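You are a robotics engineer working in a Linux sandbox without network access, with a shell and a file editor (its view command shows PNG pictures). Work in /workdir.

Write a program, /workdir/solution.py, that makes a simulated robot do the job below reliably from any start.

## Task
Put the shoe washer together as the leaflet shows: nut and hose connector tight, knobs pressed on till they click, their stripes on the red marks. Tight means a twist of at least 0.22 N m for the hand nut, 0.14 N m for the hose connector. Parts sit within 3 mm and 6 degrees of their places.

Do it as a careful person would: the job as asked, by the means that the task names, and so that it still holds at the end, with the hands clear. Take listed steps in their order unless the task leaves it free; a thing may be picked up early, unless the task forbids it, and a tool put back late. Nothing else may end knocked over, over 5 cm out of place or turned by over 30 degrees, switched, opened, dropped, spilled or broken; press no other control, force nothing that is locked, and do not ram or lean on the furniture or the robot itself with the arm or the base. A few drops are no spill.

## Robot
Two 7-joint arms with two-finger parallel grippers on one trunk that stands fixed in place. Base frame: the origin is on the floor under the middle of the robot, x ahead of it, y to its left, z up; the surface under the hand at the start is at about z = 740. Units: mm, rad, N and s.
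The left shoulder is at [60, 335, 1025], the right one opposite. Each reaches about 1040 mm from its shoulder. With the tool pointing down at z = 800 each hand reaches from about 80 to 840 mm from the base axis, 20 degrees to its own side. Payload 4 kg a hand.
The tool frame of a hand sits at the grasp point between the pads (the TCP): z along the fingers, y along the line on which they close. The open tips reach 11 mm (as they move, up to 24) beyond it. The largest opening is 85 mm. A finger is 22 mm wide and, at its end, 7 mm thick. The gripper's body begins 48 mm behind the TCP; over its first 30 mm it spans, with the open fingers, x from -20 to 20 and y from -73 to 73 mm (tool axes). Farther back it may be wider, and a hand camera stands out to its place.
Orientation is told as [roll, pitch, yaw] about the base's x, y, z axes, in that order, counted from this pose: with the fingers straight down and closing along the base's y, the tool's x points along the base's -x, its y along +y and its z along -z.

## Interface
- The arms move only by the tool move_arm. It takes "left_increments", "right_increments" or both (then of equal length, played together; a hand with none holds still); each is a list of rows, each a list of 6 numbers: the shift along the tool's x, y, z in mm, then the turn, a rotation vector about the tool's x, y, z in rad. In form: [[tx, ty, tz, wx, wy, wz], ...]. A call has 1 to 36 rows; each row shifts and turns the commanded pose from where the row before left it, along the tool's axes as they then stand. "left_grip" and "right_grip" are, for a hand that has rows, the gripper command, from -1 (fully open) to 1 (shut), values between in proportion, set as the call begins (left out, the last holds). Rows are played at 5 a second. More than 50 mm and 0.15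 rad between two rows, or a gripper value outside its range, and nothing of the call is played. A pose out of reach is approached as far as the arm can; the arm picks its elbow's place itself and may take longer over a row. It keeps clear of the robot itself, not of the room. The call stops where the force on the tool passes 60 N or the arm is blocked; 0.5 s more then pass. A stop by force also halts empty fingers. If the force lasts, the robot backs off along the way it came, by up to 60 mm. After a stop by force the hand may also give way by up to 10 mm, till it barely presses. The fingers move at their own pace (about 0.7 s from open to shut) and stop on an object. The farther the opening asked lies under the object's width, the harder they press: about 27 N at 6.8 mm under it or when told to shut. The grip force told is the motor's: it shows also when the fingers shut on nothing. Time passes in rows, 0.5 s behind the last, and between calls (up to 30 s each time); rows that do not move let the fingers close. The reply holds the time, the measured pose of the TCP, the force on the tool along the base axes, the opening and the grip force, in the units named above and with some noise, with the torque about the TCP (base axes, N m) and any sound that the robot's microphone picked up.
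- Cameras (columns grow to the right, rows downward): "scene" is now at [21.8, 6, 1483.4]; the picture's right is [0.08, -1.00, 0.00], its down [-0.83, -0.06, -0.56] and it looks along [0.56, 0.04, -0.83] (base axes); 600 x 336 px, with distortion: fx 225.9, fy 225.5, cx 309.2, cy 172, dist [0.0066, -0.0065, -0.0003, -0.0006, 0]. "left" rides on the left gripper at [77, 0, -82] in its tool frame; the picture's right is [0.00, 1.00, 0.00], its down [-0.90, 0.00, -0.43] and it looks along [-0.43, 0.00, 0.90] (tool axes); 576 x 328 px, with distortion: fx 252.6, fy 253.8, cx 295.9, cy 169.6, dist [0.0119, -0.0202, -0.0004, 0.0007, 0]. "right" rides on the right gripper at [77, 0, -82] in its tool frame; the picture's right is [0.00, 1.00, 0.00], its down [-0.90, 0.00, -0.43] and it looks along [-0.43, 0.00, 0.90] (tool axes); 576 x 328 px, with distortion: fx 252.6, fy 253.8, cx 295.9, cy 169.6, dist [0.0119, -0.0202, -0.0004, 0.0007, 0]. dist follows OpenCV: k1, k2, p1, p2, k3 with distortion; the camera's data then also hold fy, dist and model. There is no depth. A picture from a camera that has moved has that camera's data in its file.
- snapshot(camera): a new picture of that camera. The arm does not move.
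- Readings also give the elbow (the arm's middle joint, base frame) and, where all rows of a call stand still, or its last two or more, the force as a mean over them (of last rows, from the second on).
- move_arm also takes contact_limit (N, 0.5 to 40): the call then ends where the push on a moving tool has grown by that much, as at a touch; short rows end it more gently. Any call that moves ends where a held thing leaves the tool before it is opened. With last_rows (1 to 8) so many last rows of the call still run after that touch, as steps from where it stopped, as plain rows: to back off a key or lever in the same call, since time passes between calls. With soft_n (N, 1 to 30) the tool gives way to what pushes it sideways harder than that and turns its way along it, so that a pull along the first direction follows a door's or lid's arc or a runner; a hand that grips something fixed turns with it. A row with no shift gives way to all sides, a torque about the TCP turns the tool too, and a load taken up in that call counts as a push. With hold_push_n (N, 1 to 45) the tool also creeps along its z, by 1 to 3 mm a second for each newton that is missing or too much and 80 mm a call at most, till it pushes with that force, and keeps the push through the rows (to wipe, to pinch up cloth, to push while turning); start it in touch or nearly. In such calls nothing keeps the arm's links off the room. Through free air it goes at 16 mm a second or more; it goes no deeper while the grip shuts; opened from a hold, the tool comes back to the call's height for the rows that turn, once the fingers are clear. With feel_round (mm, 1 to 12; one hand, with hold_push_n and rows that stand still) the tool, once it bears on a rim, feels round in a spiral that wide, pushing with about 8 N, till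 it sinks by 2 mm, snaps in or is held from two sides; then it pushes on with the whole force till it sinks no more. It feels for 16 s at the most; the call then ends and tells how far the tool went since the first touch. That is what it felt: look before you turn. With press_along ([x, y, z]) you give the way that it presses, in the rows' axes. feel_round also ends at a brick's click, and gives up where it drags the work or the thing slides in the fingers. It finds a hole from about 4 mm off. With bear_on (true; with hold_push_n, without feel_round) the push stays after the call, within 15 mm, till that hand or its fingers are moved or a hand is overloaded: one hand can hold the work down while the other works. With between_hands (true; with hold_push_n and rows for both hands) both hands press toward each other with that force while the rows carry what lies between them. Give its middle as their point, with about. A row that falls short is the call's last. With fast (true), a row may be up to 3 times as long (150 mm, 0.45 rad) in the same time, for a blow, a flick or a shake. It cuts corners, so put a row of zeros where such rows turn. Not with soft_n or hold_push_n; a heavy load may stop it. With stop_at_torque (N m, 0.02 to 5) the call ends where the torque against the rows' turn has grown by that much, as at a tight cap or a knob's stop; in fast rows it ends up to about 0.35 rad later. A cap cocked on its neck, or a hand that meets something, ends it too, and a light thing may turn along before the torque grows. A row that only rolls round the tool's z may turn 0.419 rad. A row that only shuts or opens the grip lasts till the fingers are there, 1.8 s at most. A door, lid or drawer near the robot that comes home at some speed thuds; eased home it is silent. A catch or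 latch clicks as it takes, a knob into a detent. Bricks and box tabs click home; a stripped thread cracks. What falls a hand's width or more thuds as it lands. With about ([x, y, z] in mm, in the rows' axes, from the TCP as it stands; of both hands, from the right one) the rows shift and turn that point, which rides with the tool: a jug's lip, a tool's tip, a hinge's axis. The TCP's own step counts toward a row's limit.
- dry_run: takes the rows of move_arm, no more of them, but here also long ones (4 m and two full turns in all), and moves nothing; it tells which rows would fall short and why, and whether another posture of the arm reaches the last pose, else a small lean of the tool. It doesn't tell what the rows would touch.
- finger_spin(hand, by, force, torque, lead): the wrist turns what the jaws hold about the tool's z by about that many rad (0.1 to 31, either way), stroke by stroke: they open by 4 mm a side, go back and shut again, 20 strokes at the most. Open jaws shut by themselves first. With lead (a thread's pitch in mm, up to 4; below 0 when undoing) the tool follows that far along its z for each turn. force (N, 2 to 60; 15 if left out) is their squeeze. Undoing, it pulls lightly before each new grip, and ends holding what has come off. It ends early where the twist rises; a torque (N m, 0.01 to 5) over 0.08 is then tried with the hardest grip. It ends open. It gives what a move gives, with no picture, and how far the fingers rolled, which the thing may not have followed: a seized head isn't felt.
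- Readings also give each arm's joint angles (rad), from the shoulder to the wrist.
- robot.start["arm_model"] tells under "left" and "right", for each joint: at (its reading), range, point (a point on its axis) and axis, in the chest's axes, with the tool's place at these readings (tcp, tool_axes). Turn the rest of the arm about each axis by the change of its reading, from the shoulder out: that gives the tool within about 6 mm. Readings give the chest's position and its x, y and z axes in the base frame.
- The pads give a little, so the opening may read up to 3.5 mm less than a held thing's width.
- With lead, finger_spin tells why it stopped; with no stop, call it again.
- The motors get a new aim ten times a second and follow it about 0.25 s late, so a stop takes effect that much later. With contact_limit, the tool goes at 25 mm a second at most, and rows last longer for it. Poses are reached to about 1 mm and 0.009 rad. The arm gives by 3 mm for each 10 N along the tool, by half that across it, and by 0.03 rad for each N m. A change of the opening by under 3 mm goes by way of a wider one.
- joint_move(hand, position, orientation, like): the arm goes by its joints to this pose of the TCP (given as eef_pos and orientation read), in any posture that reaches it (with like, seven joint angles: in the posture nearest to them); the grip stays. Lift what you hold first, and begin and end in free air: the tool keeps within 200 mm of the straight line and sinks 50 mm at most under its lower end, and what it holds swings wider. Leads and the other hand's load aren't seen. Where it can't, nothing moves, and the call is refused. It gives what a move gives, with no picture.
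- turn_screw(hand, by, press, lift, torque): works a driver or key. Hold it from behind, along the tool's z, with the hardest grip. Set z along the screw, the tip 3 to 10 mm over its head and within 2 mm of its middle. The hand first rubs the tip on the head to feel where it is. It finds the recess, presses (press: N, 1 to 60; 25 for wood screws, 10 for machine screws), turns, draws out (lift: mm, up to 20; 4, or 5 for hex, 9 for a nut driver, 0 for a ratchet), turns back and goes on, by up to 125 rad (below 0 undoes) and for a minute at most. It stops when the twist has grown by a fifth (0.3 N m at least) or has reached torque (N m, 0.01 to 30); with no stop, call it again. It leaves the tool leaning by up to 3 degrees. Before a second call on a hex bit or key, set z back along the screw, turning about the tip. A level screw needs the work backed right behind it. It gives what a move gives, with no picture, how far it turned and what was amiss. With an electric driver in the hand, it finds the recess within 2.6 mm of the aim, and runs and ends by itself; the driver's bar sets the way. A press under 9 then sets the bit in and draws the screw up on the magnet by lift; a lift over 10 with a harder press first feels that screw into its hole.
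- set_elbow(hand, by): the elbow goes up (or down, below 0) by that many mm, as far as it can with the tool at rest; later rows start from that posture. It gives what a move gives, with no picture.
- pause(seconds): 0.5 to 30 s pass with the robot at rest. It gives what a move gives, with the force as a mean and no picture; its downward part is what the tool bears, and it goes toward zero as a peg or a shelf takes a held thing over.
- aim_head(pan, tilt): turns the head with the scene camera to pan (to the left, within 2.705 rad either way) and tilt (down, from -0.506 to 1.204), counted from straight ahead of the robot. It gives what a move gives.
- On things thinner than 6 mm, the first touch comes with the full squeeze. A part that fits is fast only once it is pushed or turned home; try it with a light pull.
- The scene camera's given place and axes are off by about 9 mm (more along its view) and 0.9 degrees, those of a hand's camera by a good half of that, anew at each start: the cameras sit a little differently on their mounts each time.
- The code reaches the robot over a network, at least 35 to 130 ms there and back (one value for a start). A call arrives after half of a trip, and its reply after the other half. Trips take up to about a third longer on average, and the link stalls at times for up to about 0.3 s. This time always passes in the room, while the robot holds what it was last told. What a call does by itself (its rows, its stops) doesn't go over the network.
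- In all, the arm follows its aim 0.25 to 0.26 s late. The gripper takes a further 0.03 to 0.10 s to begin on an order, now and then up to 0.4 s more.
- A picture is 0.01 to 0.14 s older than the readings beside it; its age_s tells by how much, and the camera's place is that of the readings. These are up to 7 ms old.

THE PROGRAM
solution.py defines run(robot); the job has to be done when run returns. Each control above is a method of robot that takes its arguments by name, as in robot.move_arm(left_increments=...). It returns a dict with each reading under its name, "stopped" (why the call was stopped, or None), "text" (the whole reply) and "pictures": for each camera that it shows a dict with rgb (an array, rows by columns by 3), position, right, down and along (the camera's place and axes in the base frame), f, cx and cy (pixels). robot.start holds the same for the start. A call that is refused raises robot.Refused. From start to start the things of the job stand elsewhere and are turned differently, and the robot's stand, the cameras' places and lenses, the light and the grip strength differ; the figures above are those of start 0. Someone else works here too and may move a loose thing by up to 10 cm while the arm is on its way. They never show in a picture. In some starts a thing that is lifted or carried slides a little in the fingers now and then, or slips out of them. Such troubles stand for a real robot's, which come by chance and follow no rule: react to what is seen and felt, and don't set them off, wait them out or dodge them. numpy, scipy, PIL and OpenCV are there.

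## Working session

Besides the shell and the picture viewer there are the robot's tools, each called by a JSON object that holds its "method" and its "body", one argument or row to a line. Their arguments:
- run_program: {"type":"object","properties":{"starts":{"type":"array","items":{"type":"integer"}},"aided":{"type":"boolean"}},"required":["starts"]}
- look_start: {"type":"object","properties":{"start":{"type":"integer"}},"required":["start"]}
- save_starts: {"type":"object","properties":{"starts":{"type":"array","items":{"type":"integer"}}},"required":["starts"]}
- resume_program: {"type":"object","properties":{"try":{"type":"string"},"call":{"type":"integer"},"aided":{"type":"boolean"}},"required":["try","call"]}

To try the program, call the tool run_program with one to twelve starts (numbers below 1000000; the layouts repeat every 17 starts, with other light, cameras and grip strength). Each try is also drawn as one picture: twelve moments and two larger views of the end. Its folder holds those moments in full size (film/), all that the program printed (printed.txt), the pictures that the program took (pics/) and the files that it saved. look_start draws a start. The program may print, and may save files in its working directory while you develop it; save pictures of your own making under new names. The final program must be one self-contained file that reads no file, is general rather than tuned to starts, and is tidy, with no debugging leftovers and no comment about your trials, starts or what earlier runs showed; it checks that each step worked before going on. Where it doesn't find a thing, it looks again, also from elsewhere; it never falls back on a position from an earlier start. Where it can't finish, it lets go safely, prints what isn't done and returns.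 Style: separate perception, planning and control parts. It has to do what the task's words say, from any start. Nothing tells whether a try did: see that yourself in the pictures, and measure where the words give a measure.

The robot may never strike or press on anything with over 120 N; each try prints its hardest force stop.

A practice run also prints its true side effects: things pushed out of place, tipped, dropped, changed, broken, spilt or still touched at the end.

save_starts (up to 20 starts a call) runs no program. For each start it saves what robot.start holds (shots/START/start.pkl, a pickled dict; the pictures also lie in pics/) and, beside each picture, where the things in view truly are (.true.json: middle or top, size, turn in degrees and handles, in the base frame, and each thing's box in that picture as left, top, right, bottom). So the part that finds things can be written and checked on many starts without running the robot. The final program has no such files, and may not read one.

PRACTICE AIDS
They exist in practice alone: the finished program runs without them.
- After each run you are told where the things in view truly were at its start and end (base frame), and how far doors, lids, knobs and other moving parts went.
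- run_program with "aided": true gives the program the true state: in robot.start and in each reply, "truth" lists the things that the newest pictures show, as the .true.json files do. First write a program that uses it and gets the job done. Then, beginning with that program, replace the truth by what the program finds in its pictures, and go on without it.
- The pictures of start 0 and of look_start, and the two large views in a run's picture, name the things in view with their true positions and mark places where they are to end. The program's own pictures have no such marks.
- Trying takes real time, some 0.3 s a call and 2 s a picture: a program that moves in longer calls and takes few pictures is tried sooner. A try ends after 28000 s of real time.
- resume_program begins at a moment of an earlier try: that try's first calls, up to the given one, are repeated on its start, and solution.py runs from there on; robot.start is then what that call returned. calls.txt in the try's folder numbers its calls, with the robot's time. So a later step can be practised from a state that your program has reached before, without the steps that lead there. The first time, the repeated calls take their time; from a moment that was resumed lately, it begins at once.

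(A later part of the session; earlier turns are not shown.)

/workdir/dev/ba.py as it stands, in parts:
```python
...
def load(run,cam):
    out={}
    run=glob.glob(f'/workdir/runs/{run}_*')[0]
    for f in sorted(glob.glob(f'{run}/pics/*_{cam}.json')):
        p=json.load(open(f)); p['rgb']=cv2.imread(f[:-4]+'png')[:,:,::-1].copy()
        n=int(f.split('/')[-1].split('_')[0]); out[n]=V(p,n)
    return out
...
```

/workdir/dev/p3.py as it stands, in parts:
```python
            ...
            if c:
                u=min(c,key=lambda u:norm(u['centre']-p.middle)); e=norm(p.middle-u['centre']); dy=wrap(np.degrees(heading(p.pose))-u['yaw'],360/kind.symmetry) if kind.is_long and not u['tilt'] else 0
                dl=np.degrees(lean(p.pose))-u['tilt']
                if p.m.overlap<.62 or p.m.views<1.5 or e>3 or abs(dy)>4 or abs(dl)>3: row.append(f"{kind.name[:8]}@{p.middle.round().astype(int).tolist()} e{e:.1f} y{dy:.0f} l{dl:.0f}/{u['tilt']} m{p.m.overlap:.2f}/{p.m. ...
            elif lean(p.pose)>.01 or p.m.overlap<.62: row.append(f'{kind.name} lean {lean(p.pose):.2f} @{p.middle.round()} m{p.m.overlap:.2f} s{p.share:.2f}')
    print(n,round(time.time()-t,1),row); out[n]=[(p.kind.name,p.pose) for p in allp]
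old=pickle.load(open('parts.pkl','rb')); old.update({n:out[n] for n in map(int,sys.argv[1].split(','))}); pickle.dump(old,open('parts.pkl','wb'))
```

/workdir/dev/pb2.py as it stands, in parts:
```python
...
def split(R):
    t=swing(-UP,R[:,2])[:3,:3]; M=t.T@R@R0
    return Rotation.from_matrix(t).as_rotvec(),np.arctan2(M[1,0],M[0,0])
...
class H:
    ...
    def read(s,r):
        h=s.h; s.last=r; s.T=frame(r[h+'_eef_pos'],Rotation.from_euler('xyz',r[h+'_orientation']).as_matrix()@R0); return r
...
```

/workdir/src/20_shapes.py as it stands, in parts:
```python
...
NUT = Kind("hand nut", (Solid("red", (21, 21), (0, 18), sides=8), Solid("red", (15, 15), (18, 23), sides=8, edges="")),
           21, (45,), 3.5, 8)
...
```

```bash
        self.hand.settle(self.tool(height), self.hold[:3, 3])

    def lower(self, height, force):
        """Lowers the part to a height or till it pushes with a force; True for the latter."""
        touched = self.hand.go(self.tool(height), 12, still=2, touching=True, contact_limit=force)
        note("lower", None, to=height, at=self.height, touched=touched, F=self.hand.force, M=self.hand.torque, off=step_between(self.home, self.hand.pose @ self.hold) * (1, 1, 1, 57, 57, 57))  #DEBUG
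        return touched


def slide_on(site):
    """Threads a part on the spindle and takes it down as far as the hand can go."""
    square = SPINDLE_TOP - site.seat.pose[2, 3]
    turns = [turn(z=angle) for angle in (0.25, -0.25, 0.5, -0.5, 0.78)] if site.seat.kind.symmetry else []
    for offset in (*NUDGES[:5], *turns, *NUDGES[5:]):
        site.line_up(site.seat.entry + 4, offset)
        for _ in range(4):
            if not site.lower(site.drop - 1, 6) or site.height < site.drop + 3:
                return True
            if site.height > square - 6:
                break
            # It rubs on the spindle: yield to the side that it is pushed to.
            site.offset = shift(*site.hand.force * (0.15, 0.15, 0) @ site.home[:3, :3]) @ site.offset
        else:
            return site.height < MOST_DROP
    return False


def set_down(site):
    """Lowers a part into a holder, or on the table, till it stands."""
    for offset in NUDGES if site.seat.way == "set" else NUDGES[:1]:
        site.line_up(site.seat.entry + 4 if site.seat.way == "set" else 15, offset)
        site.lower(-2.5 if site.seat.way == "set" else -10, 3)
        if site.height < 3 or site.seat.way == "rest":
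            return True
    return False


def press_on(site):
    """Presses a knob on its shaft till it clicks, or else holds against a light pull."""
    hand = site.hand
    for offset in NUDGES:
        site.line_up(site.seat.entry + 3, offset @ turn(z=-heading(offset)))
        hand.heard = ""
        site.lower(-3, 9)
        if site.height > 6:
            continue
        for _ in range(3):
            if "snap" in hand.heard or "click" in hand.heard:
                hand.go(site.tool(site.height), touching=True)
                return True
            site.lower(-6, 10)
        pulled = hand.go(site.tool(4), 3, touching=True, contact_limit=2.5)
        if pulled and site.height < 2.5:
            return True
    return False


def rail_offset(kind, out, along, skew, lead):
    """A plate shifted outward and along the wall, and turned off it about its leading edge."""
    edge = shift(-20 * lead, kind.solids[1].middle[1])
    return shift(-along * lead, out) @ edge @ turn(z=-skew * lead) @ inverse(edge)


def slot_in(site):
    """Slides a plate into its rail.

    The slot has next to no play, but its back and sides stand higher than its lips.  So the plate is
    brought over the lips edge first, laid against back and side, and only then lowered.
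    """
    hand, kind = site.hand, site.seat.kind
    gate = (RAIL_LIPS + RAIL_TOP) / 2 - RAIL_FOOT
    for lead, more, deeper in ((1, 0, 0), (-1, 0.8, 0), (1, 1.5, -1.5), (-1, 1.5, 1.5)):
        def offset(out, along, skew):
            return rail_offset(kind, out, along, skew, lead)

        site.line_up(gate + 9, offset(-4 - more, -2.5 - more, 0.21))
        if site.lower(gate + deeper, 3):
            continue
        way = [offset(out + more, along, skew) for out, along, skew in (
            (-2, -2.5 - more, 0.21), (0.5, -2.5 - more, 0.21), (0.5, -0.5, 0.21), (0.5, 1.8 + more, 0.21),
            (0.5, 1.8 + more, 0.14), (1, 1.8 + more, 0.07), (1, 1.8 + more, 0), (2, 1.5 + more, 0))]
        hand.follow([site.tool(gate + deeper, step) for step in way], still=2, touching=True)
        note("laid", None, F=hand.force, M=hand.torque)  #DEBUG
        site.offset = offset(1.5 + more, 1 + more, 0)
        if site.lower(gate - 10, 5):
            continue
        site.offset = np.eye(4)
        if site.lower(gate - 35, 6) or norm(hand.torque) > 0.33:
            continue
        for _ in range(4):
            if not site.lower(-3, 7) or site.height < 2.5:
                return True
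            site.offset = shift(*hand.force * (0.12, 0.12, 0) @ site.home[:3, :3]) @ site.offset
    return False


class Thread:
    """Turns a part on a thread, stroke by stroke, about the upright through it."""

    def __init__(self, site, room):
        self.site, self.hand = site, site.hand
        self.height, self.angle = max(site.height, 0), 0.0
        self.low, self.high = (self._free_angle(room, way) for way in (-1, 1))

    def tool(self, angle, height):
        return self.site.tool(height, turn(z=angle))

    def _free_angle(self, room, way):
        """How far the hand can turn one way, with the part both up and down."""
        angles = way * np.arange(0.1, 2.3, 0.1)
        poses = np.array([[self.tool(angle, height) for height in (self.height, 0)] for angle in angles])
        rolls = room.arm.roll(poses[:, 0])
        free = (room.arm.strain(poses).max(1) < 0.9) & (room.clearance(poses).min(1) > 1)
        free &= abs(np.diff(rolls, prepend=room.arm.roll(self.tool(0, 0)))) < 1
        count = int(np.cumprod(free).sum())
        while count > 2 and not self.hand.can_follow(poses[:count, 0]):
            count = count * 2 // 3
        return angles[max(count, 2) - 1]

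    def _turn_to(self, end, sinking, **options):
        angles = np.linspace(self.angle, end, int(abs(end - self.angle) / 0.13) + 2)[1:]
        lead = self.site.seat.lead / (2 * np.pi) if sinking else 0
        stopped = self.hand.follow([self.tool(angle, max(0, self.height + lead * (angle - self.angle))) for angle in angles],
                                   touching=True, **options)
        reached = end + wrap(heading(inverse(self.tool(end, 0) @ self.site.hold) @ self.hand.pose @ self.site.hold)
                             - (self.angle - end) / 2) + (self.angle - end) / 2 if stopped else end
        self.height, self.angle = max(0, self.height + lead * (reached - self.angle)), reached
        return stopped

    def twist(self):
        """The twist with which the part resists being turned home, in N m."""
        arm = (self.hand.pose - self.site.home)[:3, 3] / 1000
        return (self.hand.torque + np.cross(arm, self.hand.force))[2]

    def stroke(self):
        """Turns to the end of the hand's range; True if the part began to resist."""
        return self._turn_to(self.low, True, stop_at_torque=0.1)

    def regrip(self):
        self.hand.grip(self.site.width + RELEASE)
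        self._turn_to(self.high, False, still=1)
        self.hand.grip(self.site.width - 3.5)

    def tighten(self):
        """Turns on by small steps with the hardest grip; True once the twist that is wanted holds."""
        self.hand.grip(0)
        while self.angle > self.low - 0.05:
            self._turn_to(self.angle - (0.12 if self.twist() < 0.5 * self.site.seat.twist else 0.05), True, still=1)
            twists = [self.twist()]
            while len(twists) < 4 and np.mean(twists) > self.site.seat.twist - 0.02:
                self.hand.follow([], still=1, touching=True)
                twists.append(self.twist())
            note("tighten", None, angle=self.angle, height=self.height, twists=twists, F=self.hand.force)  #DEBUG
            if len(twists) == 4 and np.mean(twists) >= self.site.seat.twist:
                return True
        return False


def screw_on(site, room):
    """Sets a part on its thread and turns it till it is tight."""
    hand = site.hand
    site.line_up(site.seat.entry + 4, NUDGES[0])
    if not site.lower(0, 3):
        return False
    hand.go(site.tool(site.height), touching=True)
    thread, hand.load = Thread(site, room), None
    left = 2 * np.pi * (3 + 1.6 * thread.height / site.seat.lead)
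    note("thread", None, low=thread.low, high=thread.high, height=thread.height)  #DEBUG
    while left > 0:
        left -= thread.angle - thread.low
        resisted = thread.stroke()
        note("stroke", None, resisted=resisted, angle=thread.angle, height=thread.height, z=site.height, F=hand.force, M=hand.torque, w=hand.opening)  #DEBUG
        if hand.opening < site.width - 6:
            break
        if resisted and thread.tighten():
            return True
        thread.regrip()
    hand.let_go()
    raise Setback(f"the {site.seat.kind.name} didn't draw tight")
EOF
cat > src/80_job.py <<'EOF'
# ======================================================================================
# Control: the job
# ======================================================================================

class Unfinished(Exception):
    """The job can't go on."""


class Job:
    SURVEY_FLOOR = 285.0    # nothing on the table is as high as this

    def __init__(self, robot):
        self.hands = [Hand(robot, side) for side in SIDES]
        self.first_views = [hand.view(robot.start["pictures"][hand.side]) for hand in self.hands]
        for view in self.first_views:
            view.camera.balance([view])
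        self.scene = Scene(locate_washer(self.first_views)[0])
        self.planner = Planner(self.scene, [hand.arm for hand in self.hands])

    # ---- moving about

    def room(self, hand, opening=None):
        return Room(hand.arm, self.planner.obstacles(hand.arm), max(hand.opening, opening or 0), hand.load)

    def travel(self, hand, pose, opening=None, onward=()):
        """Takes a hand to a pose, if there is a way and the arm can also go `onward` from there."""
        for other in self.hands:
            if other is not hand and pose is not hand.arm.rest:
                self.park(other)
        for way in itertools.islice(self.room(hand, opening).routes(hand.aim, pose), 4):
            if hand.can_follow([*way, *onward]):
                hand.follow(way, still=1, opening=opening)
                return True
        note("no way", pose, side=hand.side)  #DEBUG
        return False

    def park(self, hand):
        if gap(hand.aim, hand.arm.rest)[0] > 20 and not self.travel(hand, hand.arm.rest):
            raise Setback(f"the {hand.side} hand found no way to its rest")

    # ---- looking

    def look_at(self, target, distance, hands=None, **wishes):
        """A view of a point, by the first of the hands that can take one; None if none can."""
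        side = np.sign(target[1])
        for hand in hands or sorted(self.hands, key=lambda hand: norm(hand.aim[:2, 3] - target[:2]) - 300 * side * hand.arm.sign):
            for pose in viewpoints(self.room(hand, FULL_OPENING), target, distance, hand.aim, **wishes)[:9:2]:
                if self.travel(hand, pose, FULL_OPENING if hand.load is None and hand.aim[2, 3] > TABLE_HEIGHT + 280 else None):
                    view = hand.look()
                    keep(self, hand, "at")  #DEBUG
                    return view
        return None

    def look_round(self, target, distance, count=2, **wishes):
        """Views of a point from several directions."""
        views = []
        for _ in range(count):
            view = self.look_at(target, distance, earlier=[view.eye for view in views], **wishes)
            views += [view] if view else []
        return views

    def study_washer(self, hand):
        """Views of the tub from three sides, by which a camera is calibrated and the washer measured."""
        for _ in range(3):
            target = self.scene.washer[:3, 3] + 150 * UP
            views = [self.look_at(target, 290, [hand], roll=roll, wish=apply(turn(z=side) @ turn(y=0.4), UP), floor=self.SURVEY_FLOOR)
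                     for roll, side in ((1.7, 4.2), (0, 2.1), (-1.7, 0))]
            views = [view for view in views if view]
            fit = calibrate(views, locate_washer(views, self.scene.washer)[0]) if len(views) > 1 else None
            note("calibrated", fit and fit.pose, share=fit and fit.share)  #DEBUG
            if fit and fit.share > 0.8:
                self.scene.washer = fit.pose
                return views
            hand.camera.mount = np.eye(4)
            wide = self.look_round(np.array([480, 0, TABLE_HEIGHT]), 520, hands=[hand], floor=self.SURVEY_FLOOR)
            self.scene.washer = locate_washer([*wide, *views, *self.first_views])[0]
        raise Unfinished("the washer wasn't found")

    def survey(self, hand, offset=(0, 0), roll=None):
        """Views of a hand's side of the table."""
        middle, across = self.scene.washer[:3, 3] + (*offset, 0), (215, 430, 640) if hand.side == "left" else (-50, -270, -480)
        spots = [(x, y) for number, y in enumerate(across) for x in (230, 30, -160)[::(-1) ** number]]
        views = [self.look_at(middle + (x, y, 0), 450, [hand], roll=roll, floor=self.SURVEY_FLOOR) for x, y in spots]
        return [view for view in views if view]

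    def get_bearings(self):
        for hand in self.hands:
            self.park(hand)
        tub_views, views = [], []
        for hand in self.hands:
            tub_views += self.study_washer(hand)
            own = self.survey(hand)
            hand.camera.balance(own)
            views += own
        self.scene.orient(views, tub_views)
        self.scene.seek_missing(views)
        self.search(views=views)

    def search_rounds(self, place):
        """Batches of views: round a place, into and behind the washer, then twice over the whole table."""
        middle = self.scene.washer[:3, 3]
        if place is not None:
            yield self.look_round(np.r_[place[:2], TABLE_HEIGHT + 40], 400, 3)
        yield [*self.look_round(middle + 60 * UP, 400),
               *(view for y in (-110, 130) for view in self.look_round(middle + (330, y, 0), 420, 1))]
        for offset, roll in (((50, 40), 1.6), ((-40, -50), -1.6)):
            for hand in self.hands:
                yield self.survey(hand, offset, roll)

    def search(self, place=None, views=()):
        """Looks for the missing parts, from more and more places."""
        rounds, views = self.search_rounds(place), [*views]
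        while self.scene.missing():
            note("SEARCH", None, missing=[kind.name for kind in self.scene.missing()], place=place)  #DEBUG
            fresh = next(rounds, None)
            if fresh is None:
                return
            views += fresh
            self.scene.forget_gone(fresh)
            self.scene.seek_missing(views)

    def inspect(self, part):
        """Takes a close look at a part from two sides, and seeks it if it isn't there."""
        place, views = part.middle, self.look_round(part.middle, 290 if part.kind.is_long else 240)
        if views:
            self.scene.reassess(part, views)
        if part not in self.scene.loose:
            self.scene.seek_missing(views)
            self.search(place, views)

    # ---- picking up

    def choose(self, seats):
        """The plans for the next part of a step."""
        kind = seats[0].kind
        if len(self.scene.parts(kind)) < len(seats):
            self.search()
        for _ in range(2 * len(seats)):
            unsure = [part for part in self.scene.parts(kind) if not part.views and not self.scene.stands_free(part)]
            if unsure:
                self.inspect(unsure[0])
        if not self.scene.parts(kind):
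            raise Setback(f"no {kind.name} was found")
        plans = self.planner.next_plans(seats) or self.planner.relay_plans(seats)
        if not plans:
            for part in self.scene.parts(kind):
                self.inspect(part)
            raise Setback(f"no {kind.name} can be gripped")
        return plans

    def approach(self, plans):
        """Takes a hand over the first of the plans that its arm really reaches."""
        refused = []
        for plan in plans:
            if len(refused) < 8 and all(plan.arm is not other.arm or sum(gap(plan.tool, other.tool) / np.array([40, 0.4])) > 1
                                        for other in refused):
                hand = next(hand for hand in self.hands if hand.arm is plan.arm)
                if self.travel(hand, plan.hover, plan.opening, [plan.tool]):
                    return hand, plan
                refused.append(plan)
        raise Setback("no way leads to the part")

    def pick_up(self, seats):
        """Picks up a part for one of the seats; gives the hand and the seat."""
        hand, plan = self.approach(self.choose(seats))
        part = plan.part
        for _ in range(3):
            note("plan " + part.kind.name, plan.tool, side=hand.side, cost=plan.cost, slant=np.degrees(slant(plan.tool)), opening=plan.opening, seat=plan.seat.pose[:3, 3], way=plan.seat.way)  #DEBUG
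            view, seen_from = hand.look(), hand.pose
            keep(self, hand, "hover")  #DEBUG
            if not self.scene.confirm(part, view):
                self.inspect(part)
                raise Setback(f"the {part.kind.name} wasn't where it had been")
            for gone in self.scene.forget_gone([view]):
                self.search(gone.middle, [view])
            hand, plan = self.approach(self.planner.plans([part], [plan.seat], [hand.arm], plan.tool))
            if gap(seen_from, hand.pose)[0] < 40 and not self.scene.missing():
                break
        self.grasp(hand, plan)
        return hand, plan.seat

    def grasp(self, hand, plan):
        part = plan.part
        hand.settle(lifted(plan.tool, [30])[0], within=0.8)
        blocked = hand.go(plan.tool, 12, still=1, contact_limit=5) and gap(hand.pose, plan.tool)[0] > 3
        if not blocked:
            error = step_between(plan.tool, hand.pose) * (1, 0, 1, 0, 1, 0)
            hand.grip(0)
        note("grip", None, blocked=blocked, opening=hand.opening, width=plan.width, F=hand.force, M=hand.torque, off=step_between(plan.tool, hand.pose) * (1, 1, 1, 57, 57, 57))  #DEBUG
        if blocked or abs(hand.opening - plan.width) > 3.5:
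            hand.grip(plan.opening)
            hand.go(plan.hover, 20)
            self.inspect(part)
            raise Setback(f"the fingers missed the {part.kind.name}")
        hand.load = Part(part.kind, inverse(plan.tool @ nudge(error)) @ part.pose)
        self.scene.loose.remove(part)
        if hand.rise(8, contact_limit=10):
            hand.let_go()
            raise Setback(f"the {part.kind.name} is held fast")
        hand.rise(62)

    # ---- putting in

    def carry(self, hand, seats):
        """Brings the held part over one of the seats, measures both, and gives the way in."""
        for _ in range(3):
            placings = self.planner.placings(hand.arm, hand.load, hand.opening, seats, hand.aim)
            for placing in placings[:12:1 + len(placings) // 8]:
                site = Site(hand, self.scene.washer, placing)
                if self.travel(hand, site.tool(placing.seat.entry + ABOVE_MOUTH), onward=[site.tool(placing.drop)]):
                    break
            else:
                return None
            view, held = hand.look(), Part(hand.load.kind, hand.pose @ hand.load.pose)
            keep(self, hand, "held")  #DEBUG
            fit = fit_held(view, held, hand.pose, self.scene.bodies())
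            note("held " + held.kind.name, None, share=fit.share, slip=step_between(np.eye(4), inverse(hand.pose) @ fit.pose @ inverse(hand.load.pose)) * (1, 1, 1, 57, 57, 57), doubt=fit.doubt * (1, 1, 1, 57, 57, 57), slant=np.degrees(slant(hand.pose)), drop=placing.drop, w=hand.opening)  #DEBUG
            if fit.share < 0.35:
                continue
            hand.load.pose = inverse(hand.pose) @ fit.pose
            if placing.seat.way != "rest":
                self.scene.track_washer(view, [Part(held.kind, fit.pose)])
            site = Site(hand, self.scene.washer, placing)
            cost, site.drop = (result[0] for result in place_costs(
                hand.arm, self.planner.obstacles(hand.arm), placing.seat, site.tool(0)[None], hand.opening))
            if np.isfinite(cost) and gap(held.pose, fit.pose)[1] < 0.06:
                return site
        return None

    def put_in(self, hand, seats):
        """Puts the held part in one of the seats; False if it is still in the hand."""
        for _ in range(2):
            site = self.carry(hand, seats)
            if site is None:
                return False
            seat, room = site.seat, Room(hand.arm, self.planner.obstacles(hand.arm), hand.opening + RELEASE)
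            fitting = {"slide": slide_on, "rail": slot_in, "click": press_on, "set": set_down, "rest": set_down,
                       "screw": partial(screw_on, room=room)}[seat.way]
            if fitting(site):
                self.leave(hand, site)
                return True
            hand.go(site.tool(seat.entry + ABOVE_MOUTH), 12)
        return False

    def leave(self, hand, site):
        """Lets go of a part that is in, draws back and checks that it stayed."""
        seat, pose = site.seat, site.home @ site.offset
        gripped = hand.aim
        hand.let_go()
        hand.rise(max(HOVER, seat.entry + 50 - site.height), still=1)
        if seat.way == "rest":
            self.scene.loose.append(Part(seat.kind, pose))
            return
        self.scene.filled[seat] = inverse(self.scene.washer) @ turned(site.home, heading(site.offset))
        error = self.check_seat(seat, hand)
        for _ in range(3 if seat.way == "click" else 0):
            if error is not None and abs(error[5]) > deg(2.5):
                gripped = self.twist_knob(hand, seat, gripped, -error[5])
                error = self.check_seat(seat, hand)
        if not in_place(seat, error):
            del self.scene.filled[seat]
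            self.search(pose[:3, 3])
            raise Setback(f"the {seat.kind.name} isn't in its place")

    def check_seat(self, seat, hand):
        """How far a part is off its seat; if one view says that it is off, more are taken."""
        views = [hand.look()]
        keep(self, hand, "seated")  #DEBUG
        self.scene.track_washer(views[0])
        error = self.scene.seat_error(seat, views)
        if not in_place(seat, error):
            views += self.look_round(apply(self.scene.washer @ self.scene.filled[seat], (0, 0, seat.kind.height)), 260, hands=[hand])
            error = self.scene.seat_error(seat, views)
        return error

    def twist_knob(self, hand, seat, gripped, angle):
        """Turns a knob that is on its shaft; `gripped` is the tool's pose at it, and the new one is given back."""
        axis = frame(apply(self.scene.washer, seat.pose[:3, 3]))
        if not self.travel(hand, lifted(gripped, [40])[0], seat.kind.widths[0] + 14):
            raise Setback("no way leads to the knob")
        hand.go(gripped, 12, still=1, contact_limit=5)
        hand.grip(0)
        hand.follow([axis @ turn(z=angle * share) @ inverse(axis) @ gripped for share in eased(0, abs(angle))], 2, touching=True)
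        hand.let_go()
        hand.rise(HOVER, still=1)
        return gripped

    def put_down(self, hand):
        """Stands the held part on the table, or failing that lets go of it as low as the hand can get."""
        if not self.put_in(hand, self.planner.resting_places(hand.arm, hand.load.kind)):
            hand.go(raised(hand.aim, -self.room(hand).heights(hand.aim)[0]), 12, contact_limit=3)
            hand.let_go()

    # ---- the whole

    def fill_one(self, seats):
        hand, seat = self.pick_up(seats)
        if not self.put_in(hand, [seat]) and not (len(seats) > 1 and self.put_in(hand, seats)):
            raise Setback(f"the {seat.kind.name} didn't go in")

    def recover(self):
        """Frees the hands, lifts them clear and finds what has gone astray."""
        for hand in self.hands:
            if gap(hand.aim, hand.arm.rest)[0] > 20:
                if hand.load is None and hand.width < hand.opening:
                    hand.let_go()
                if self.room(hand).clearance(hand.aim) < 10:
                    hand.rise(60, contact_limit=12)
                place = hand.pose[:3, 3]
                if hand.load is not None:
                    self.put_down(hand)
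                self.search(place)

    def fill(self, step):
        """Fills the seats of one of the leaflet's steps."""
        tries, upset = 7 + 3 * len(step), False
        while self.scene.vacant(step):
            if tries == 0:
                raise Unfinished(f"the {step[0].kind.name} couldn't be fitted")
            tries -= 1
            try:
                if upset:
                    self.recover()
                    upset = False
                self.fill_one(self.scene.vacant(step))
            except Setback as setback:
                print(f"Trying again: {setback}.")
                upset = True

    def check_all(self):
        """Looks the washer over, and takes the parts that are no longer in place off the list."""
        views = self.look_round(apply(self.scene.washer, (60, 0, TUB_TOP)), 330, 3)
        for view in views:
            self.scene.track_washer(view)
        for seat in [seat for seat in self.scene.filled if seat.way != "slide"]:
            if self.scene.seat_error(seat, views) is None:
                del self.scene.filled[seat]

    def assemble(self):
        self.get_bearings()
        for _ in range(2):
            for step in self.scene.steps:
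                self.fill(step)
            self.check_all()
            if not self.scene.vacant():
                break

    def withdraw(self):
        """Ends with empty hands, clear of everything."""
        for hand in self.hands:
            for _ in range(3):
                try:
                    if hand.load is not None:
                        self.put_down(hand)
                    if hand.width < hand.opening - 2:
                        hand.let_go()
                    if self.room(hand).clearance(hand.aim) < 10:
                        hand.rise(60, contact_limit=12)
                    self.park(hand)
                    break
                except Setback as setback:
                    print(f"Withdrawing: {setback}.")


def in_place(seat, error):
    return error is not None and norm(error[:2]) < 2.7 and abs(error[2]) < 4


def run(robot):
    job = Job(robot)
    try:
        job.assemble()
    except (Unfinished, Setback, robot.Refused) as reason:
        print(f"Stopping: {reason}.")
    job.withdraw()
    vacant = job.scene.vacant()
    print("Not fitted: " + ", ".join(seat.kind.name for seat in vacant) + "." if vacant else "The shoe washer is together.")
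EOF
sed -i 's/from functools import cached_property, lru_cache/from functools import cached_property, lru_cache, partial/' src/00_head.py
python3 build.py -n; python3 -m pyflakes dev/sol.py 2>&1 | head; cat > dev/g1.py <<'EOF'
from ds import *
import sys
for n in map(int,sys.argv[1].split(',')):
    vs,W,table,F,parts=world(n); st=pickle.load(open(f'/workdir/shots/{n}/start.pkl','rb'))
    sc=Scene(W); sc.table,sc.furniture,sc.loose=table,F,parts; arms=[Arm(s,st) for s in SIDES]; P=Planner(sc,arms); row=[]; t=time.time()
    for step in sc.steps:
        while sc.vacant(step):
            seats=sc.vacant(step); k=seats[0].kind
            if not sc.parts(k): row.append(f'{k.name[:5]}:none'); sc.filled[seats[0]]=seats[0].pose; continue
            pl=P.next_plans(seats); tag=''
            if not pl: pl=P.relay_plans(seats); tag='RELAY'
            if not pl: row.append(f'{k.name[:5]}:NOPLAN{sc.parts(k)[0].middle.round()}'); sc.filled[seats[0]]=seats[0].pose; sc.loose.remove(sc.parts(k)[0]); continue
            p=pl[0]; sc.loose.remove(p.part); load=Part(k,inverse(p.tool)@p.part.pose)
            pc=P.placings(p.arm,load,p.width,[p.seat],p.tool)
            if not pc: row.append('NOPLACE'); sc.filled[p.seat]=p.seat.pose; continue
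            T=W@pc[0].goal@inverse(load.pose)
            r1=next(Room(p.arm,P.obstacles(p.arm)+[p.part],p.opening).routes(p.arm.rest,p.hover),None)
            r2=next(Room(p.arm,P.obstacles(p.arm),p.width,load).routes(lifted(p.tool,[70])[0],raised(T,p.seat.entry+ABOVE_MOUTH)),None)
            row.append(f"{k.name[:5]}{tag}:{p.arm.side[0]}{p.cost:.1f}/{np.degrees(slant(p.tool)):.0f}>{np.degrees(slant(T)):.0f}"+(f'd{pc[0].drop:.0f}' if pc[0].drop else '')+('n' if p.opening<p.width+15 else '')+('' if r1 is not None else 'NOR1')+('' if r2 is not None else 'NOR2'))
            if tag: sc.loose.append(Part(k,W@pc[0].goal))
            else: sc.filled[p.seat]=pc[0].goal
    print(n,round(time.time()-t),' '.join(row),flush=True)
EOF
cd dev; export OMP_NUM_THREADS=1 OPENBLAS_NUM_THREADS=1; python3 g1.py 0,1
```

```text
python3.13: No module named pyflakes
0 9 wash :r2.2/27>27d27 black:r0.9/0>0d52 space:l0.8/0>0d34 orang:r0.2/0>0d8 space:l2.2/27>27 yello:l0.3/0>0 hand :l0.1/0>0 wall :r0.3/0>0 wall :l0.3/0>0 wall :l0.3/0>0 wall :l0.9/14>14 wall :r1.0/14>14 wall :r1.1/27>27 lint :l0.4/0>0 lint :r1.3/14>14 knob:l0.9/14>14 knob:NOPLAN[444.  -6. 840.] soap :r0.8/14>14 hose :r1.0/14>14
1 9 wash :r2.2/27>27d27 black:r0.9/0>0d52 space:l0.8/0>0d34 orang:r0.2/0>0d8 space:l0.4/0>0 yello:l0.4/0>0 hand :l0.1/0>0 wall :l0.3/0>0 wall :l0.3/0>0 wall :r0.4/0>0 wall :l0.7/14>14 wall :r0.9/14>14 wall :NOPLAN[ 636. -308.  757.] lint :l1.5/27>27 lint :r1.5/27>27 knob:l0.6/0>0 knob:r1.4/27>27 soap :r0.7/14>14 hose :r1.0/14>14
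```

```bash
cd /workdir/dev; python3 - <<'EOF'
s=open('p3.py').read()
s=s.replace("if kind.is_long and not u['tilt'] else 0","if kind.symmetry and kind is not NUT and not u['tilt'] else 0")
s=s.replace("old=pickle.load(open('parts.pkl','rb')); old.update({n:out[n] for n in map(int,sys.argv[1].split(','))}); pickle.dump(old,open('parts.pkl','wb'))","pickle.dump({n:out[n] for n in map(int,sys.argv[1].split(','))},open(sys.argv[2],'wb'))")
s=s.replace("p.m.views<1.5 or e>3 or abs(dy)>4","p.m.views<1 or e>3 or abs(dy)>6")
open('p3.py','w').write(s)
EOF
export OMP_NUM_THREADS=1 OPENBLAS_NUM_THREADS=1; (python3 p3.py 0,1,2,3,4,5,6,7,8 a.pkl > o1.txt &  python3 p3.py 9,10,11,12,13,14,15,16 b.pkl > o2.txt; wait); cat o1.txt o2.txt; python3 -c "
import pickle; pickle.dump({**pickle.load(open('a.pkl','rb')),**pickle.load(open('b.pkl','rb'))},open('parts.pkl','wb'))"
```

```text
0 15.7 ['spacer@[761, 37, 748] e330.9 y0 l0/0 m0.76/4.0 s1.00']
1 13.4 ['lint fil@[775, -261, 825] e2.4 y7 l0/0 m0.88/5.2 s0.79']
2 12.3 []
3 14.0 []
4 13.8 ['wall bru@[314, -396, 825] e10.1 y-0 l0/0 m0.74/1.3 s0.89']
5 12.5 []
6 14.4 ['wall bru@[367, -331, 828] e3.2 y3 l0/0 m0.80/2.6 s0.76']
7 14.2 ['wall bru@[434, -567, 759] e3.3 y0 l-1/90 m0.75/2.8 s0.72']
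8 16.4 ['wall bru@[550, -170, 761] e3.4 y0 l-0/90 m0.81/5.1 s0.85', 'yellow b@[360, -125, 755] e0.7 y8 l0/0 m0.87/5.5 s0.89']
9 17.0 []
10 11.9 ['wall bru@[269, -603, 761] e8.3 y0 l-2/90 m0.92/1.8 s0.92']
11 13.7 []
12 15.6 []
13 12.4 ['wall bru@[250, -382, 824] e14.8 y-8 l22/0 m0.56/1.0 s0.63']
14 16.4 []
15 15.8 []
16 16.0 []
```

```bash
cd /workdir/dev; export OMP_NUM_THREADS=1 OPENBLAS_NUM_THREADS=1; (python3 g1.py 0,1,2,3,4,5,6,7,8 > o1.txt &  python3 g1.py 9,10,11,12,13,14,15,16 > o2.txt; wait); cat o1.txt o2.txt
```

```text
0 9 wash :r2.2/27>27d27 black:r0.9/0>0d52 space:l0.8/0>0d34 orang:r0.2/0>0d8 space:l2.2/27>27 yello:l0.3/0>0 hand :l0.1/0>0 wall :r0.3/0>0 wall :l0.3/0>0 wall :l0.3/0>0 wall :l0.9/14>14 wall :r1.0/14>14 wall :r1.1/27>27 lint :l0.4/0>0 lint :r1.3/14>14 knob:l0.9/14>14 knob:l1.4/14>14 soap :r0.8/14>14 hose :r1.0/14>14
1 9 wash :r2.2/27>27d27 black:r0.9/0>0d52 space:l0.8/0>0d34 orang:r0.2/0>0d8 space:l0.4/0>0 yello:l0.4/0>0 hand :l0.1/0>0 wall :l0.3/0>0 wall :l0.3/0>0 wall :r0.4/0>0 wall :l0.7/14>14 wall :r0.9/14>14 wall :NOPLAN[ 635. -308.  757.] lint :l1.5/14>14 lint :r1.5/27>27 knob:l0.6/0>0 knob:r1.4/27>27 soap :r0.7/14>14 hose :r1.0/14>14
2 8 wash :r2.1/27>27d27 black:r1.5/0>0d52 space:r1.1/0>0d34 orang:r0.2/0>0d8 space:l0.8/14>14 yello:r0.6/14>14 hand :l0.3/0>0 wall :r0.3/0>0 wall :l0.3/0>0 wall :l0.3/0>0 wall :r0.3/0>0 wall :l0.7/0>0 wall :r0.8/0>0 lint :r0.3/0>0 lint :l0.7/0>0 knob:l0.9/14>14 knob:r1.1/14>14 soap :r0.9/0>0 hose :r0.5/0>0
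3 7 wash :l1.9/27>27d27 black:r1.1/0>0d52 space:l0.9/0>0d34 orang:r0.7/14>14d8 space:l3.0/37>37 yello:r0.3/0>0 hand :l0.4/0>0 wall :l0.3/0>0 wall :r0.3/0>0 wall :r0.3/0>0 wall :r1.3/14>14 wall :l1.8/37>37 wall :NOPLAN[781. 386. 787.] lint :r0.4/0>0 lint :l0.8/14>14 knob:l1.5/27>27 knob:l1.8/27>27 soap :r1.3/27>27 hose :r1.5/14>14
4 9 wash :r2.2/27>27d27 black:r1.0/0>0d52 space:l1.3/14>14d34 orang:r0.2/0>0d8 space:r2.1/27>27 yello:l0.3/0>0 hand :l0.1/0>0 wall :r0.3/0>0 wall :l0.3/0>0 wall :r1.2/14>14 wall :NOPLAN[ 676. -222.  753.] wall :NOPLAN[577. 257. 753.] wall :NOPLAN[484. 255. 755.] lint :r0.3/0>0 lint :l0.3/0>0 knob:l0.9/14>14 knob:l1.3/14>14 soap :r0.7/14>14 hose :r1.1/14>14
5 8 wash :r2.2/27>27d27 black:r1.4/0>0d52 space:l0.8/0>0d34 orang:r0.2/0>0d8 space:l0.5/0>0 yello:l0.3/0>0 hand :l0.5/0>0 wall :r0.3/0>0 wall :r0.3/1>0 wall :l0.4/1>0 wall :r0.5/0>0 wall :NOPLAN[433. 531. 754.] wall :NOPLAN[417. 634. 753.] lint :l0.3/0>0 lint :r0.3/0>0 knob:l0.4/0>0 knob:l1.3/14>14 soap :r0.7/14>14 hose :r1.0/14>14
6 10 wash :r2.2/27>27d27 black:l1.3/0>0d52 space:l0.8/0>0d34 orang:r0.2/0>0d8 space:l0.3/0>0 yello:l0.3/0>0 hand :l0.5/0>0 wall :l0.3/0>0 wall :r0.4/0>0 wall :l0.4/0>0 wall :l0.4/0>0 wall :r0.5/0>0 wall :r0.9/14>14 lint :l0.3/0>0 lint :r1.2/14>14 knob:l0.4/0>0 knob:l1.3/14>14 soap :l1.1/14>14 hose :r1.0/14>14
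7 10 wash :r2.2/27>27d27 black:r1.5/0>0d52 space:l0.8/0>0d34 orang:r0.2/0>0d8 space:l0.5/0>0 yello:l0.3/0>0 hand :l0.6/0>0 wall :l0.3/0>0 wall :r0.3/0>0 wall :l0.3/0>0 wall :l0.4/0>0 wall :r0.7/14>14 wall :NOPLAN[ 434. -567.  759.] lint :l0.3/0>0 lint :r0.6/0>0 knob:l1.3/14>14 knob:l1.7/14>14 soap :l1.1/14>14 hose :r0.8/0>0
8 10 wash :l2.4/27>27d27 black:l1.3/0>0d52 space:l0.8/0>0d34 orang:r0.7/14>14d8 space:l0.4/0>0 yello:l0.2/0>0 hand :l0.1/0>0 wall :l0.3/0>0 wall :l0.3/0>0 wall :r0.4/0>0 wall :l0.7/14>14 wall :r5.5/38>55n wall :NOPLAN[ 550. -170.  761.] lint :r1.0/14>14 lint :l1.2/14>14 knob:l1.0/14>14 knob:l2.0/0>0 soap :l1.7/14>14 hose :l1.8/27>27
9 9 wash :r2.2/27>27d27 black:r0.9/0>0d52 space:l0.8/0>0d34 orang:r0.2/0>0d8 space:l0.5/0>0 yello:l0.3/0>0 hand :l0.2/0>0 wall :l0.3/0>0 wall :l0.3/0>0 wall :r0.3/0>0 wall :l1.0/14>14 wall :r1.1/14>14 wall :r1.4/27>27 lint :l0.3/0>0 lint :r0.9/0>0 knob:l0.4/0>0 knob:r1.4/14>14 soap :r0.5/0>0 hose :r0.5/0>0
10 9 wash :r2.1/27>27d27 black:r1.5/14>14d52 space:l1.3/14>14d34 orang:r0.2/0>0d8 space:l0.8/0>0 yello:l0.3/0>0 hand :l0.1/0>0 wall :r0.3/0>0 wall :l0.3/0>0 wall :r0.9/14>14 wall :l0.9/14>14 wall :l1.1/27>27 wall :r3.0/40>55NOR2 lint :l0.3/0>0 lint :r0.3/0>0 knob:l0.9/14>14 knob:l1.3/14>14 soap :r0.7/14>14 hose :r1.6/27>27
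11 7 wash :l1.8/27>27d27 black:l1.0/0>0d52 space:l0.8/0>0d34 orang:l0.9/14>14d8 space:l1.1/14>14 yello:l0.1/0>0 hand :l0.1/0>0 wall :l0.3/0>0 wall :r0.8/14>14 wall :l1.3/27>27 wall :r1.4/27>27 wall :NOPLAN[539. 685. 753.] wall :NOPLAN[440. 803. 757.] lint :r1.4/27>27 lint :l1.5/27>27 knob:l1.4/27>27 knob:l1.5/14>14 soap :NOPLAN[891. -49. 758.] hose :r2.0/37>37
12 9 wash :r2.2/27>27d27 black:l1.4/0>0d52 space:l0.8/0>0d34 orang:r0.2/0>0d8 space:l1.0/0>0 yello:l0.3/0>0 hand :l0.1/0>0 wall :l0.3/0>0 wall :l0.3/0>0 wall :l0.4/0>0 wall :r0.7/1>0 wall :NOPLAN[ 719. -380.  757.] wall :NOPLAN[ 623. -448.  757.] lint :l0.3/0>0 lint :r0.3/0>0 knob:l0.4/0>0 knob:l1.3/14>14 soap :r0.4/0>0 hose :l1.5/14>14
13 9 wash :r2.1/27>27d27 black:r1.1/0>0d52 space:l0.8/0>0d34 orang:r0.2/0>0d8 space:l0.8/0>0 yello:l0.5/0>0 hand :l0.1/0>0 wall :l0.3/0>0 wall :l0.4/0>0 wall :r0.8/14>14 wall :l1.0/14>14 wall :r1.1/27>27 wall :r1.3/36>14 lint :l0.3/0>0 lint :r0.3/0>0 knob:l0.9/14>14 knob:r1.7/27>27 soap :r0.7/14>14 hose :r1.1/14>14
14 8 wash :r2.2/27>27d27 black:r0.9/0>0d52 space:l0.8/0>0d34 orang:r0.2/0>0d8 space:l0.8/14>14 yello:r0.6/14>14 hand :l0.1/0>0 wall :r0.3/0>0 wall :l0.4/0>0 wall :l0.9/14>14 wall :r5.5/38>55n wall :NOPLAN[522. 272. 754.] wall :NOPLAN[ 498. -560.  753.] lint :l0.3/0>0 lint :r0.3/0>0 knob:l0.9/14>14 knob:r1.5/14>14 soap :r0.7/14>14 hose :r1.0/14>14
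15 8 wash :l2.3/27>27d27 black:l1.0/0>0d52 space:l0.9/0>0d34 orang:r0.7/14>14d8 space:l0.7/0>0 yello:l0.1/0>0 hand :l0.1/0>0 wall :l0.3/0>0 wall :l0.5/0>0 wall :r0.8/1>0 wall :l0.8/14>14 wall :l1.5/27>27 wall :r1.5/27>27 lint :l1.5/27>27 lint :r2.5/55>55 knob:l0.9/14>14 knob:l1.1/14>14 soap :l1.8/14>14 hose :r1.6/27>27
16 8 wash :l2.2/27>27d27 black:r1.2/0>0d52 space:l1.3/0>0d34 orang:r0.7/14>14d8 space:l0.8/14>14 yello:l0.2/0>0 hand :l0.1/0>0 wall :r0.3/0>0 wall :l0.4/0>0 wall :r0.7/0>0 wall :l1.3/27>27 wall :l1.4/27>27 wall :r1.6/37>37 lint :r0.9/14>14 lint :l1.5/27>27 knob:l1.4/27>27 knob:r2.6/27>27 soap :r1.7/37>37 hose :r1.6/27>27
```

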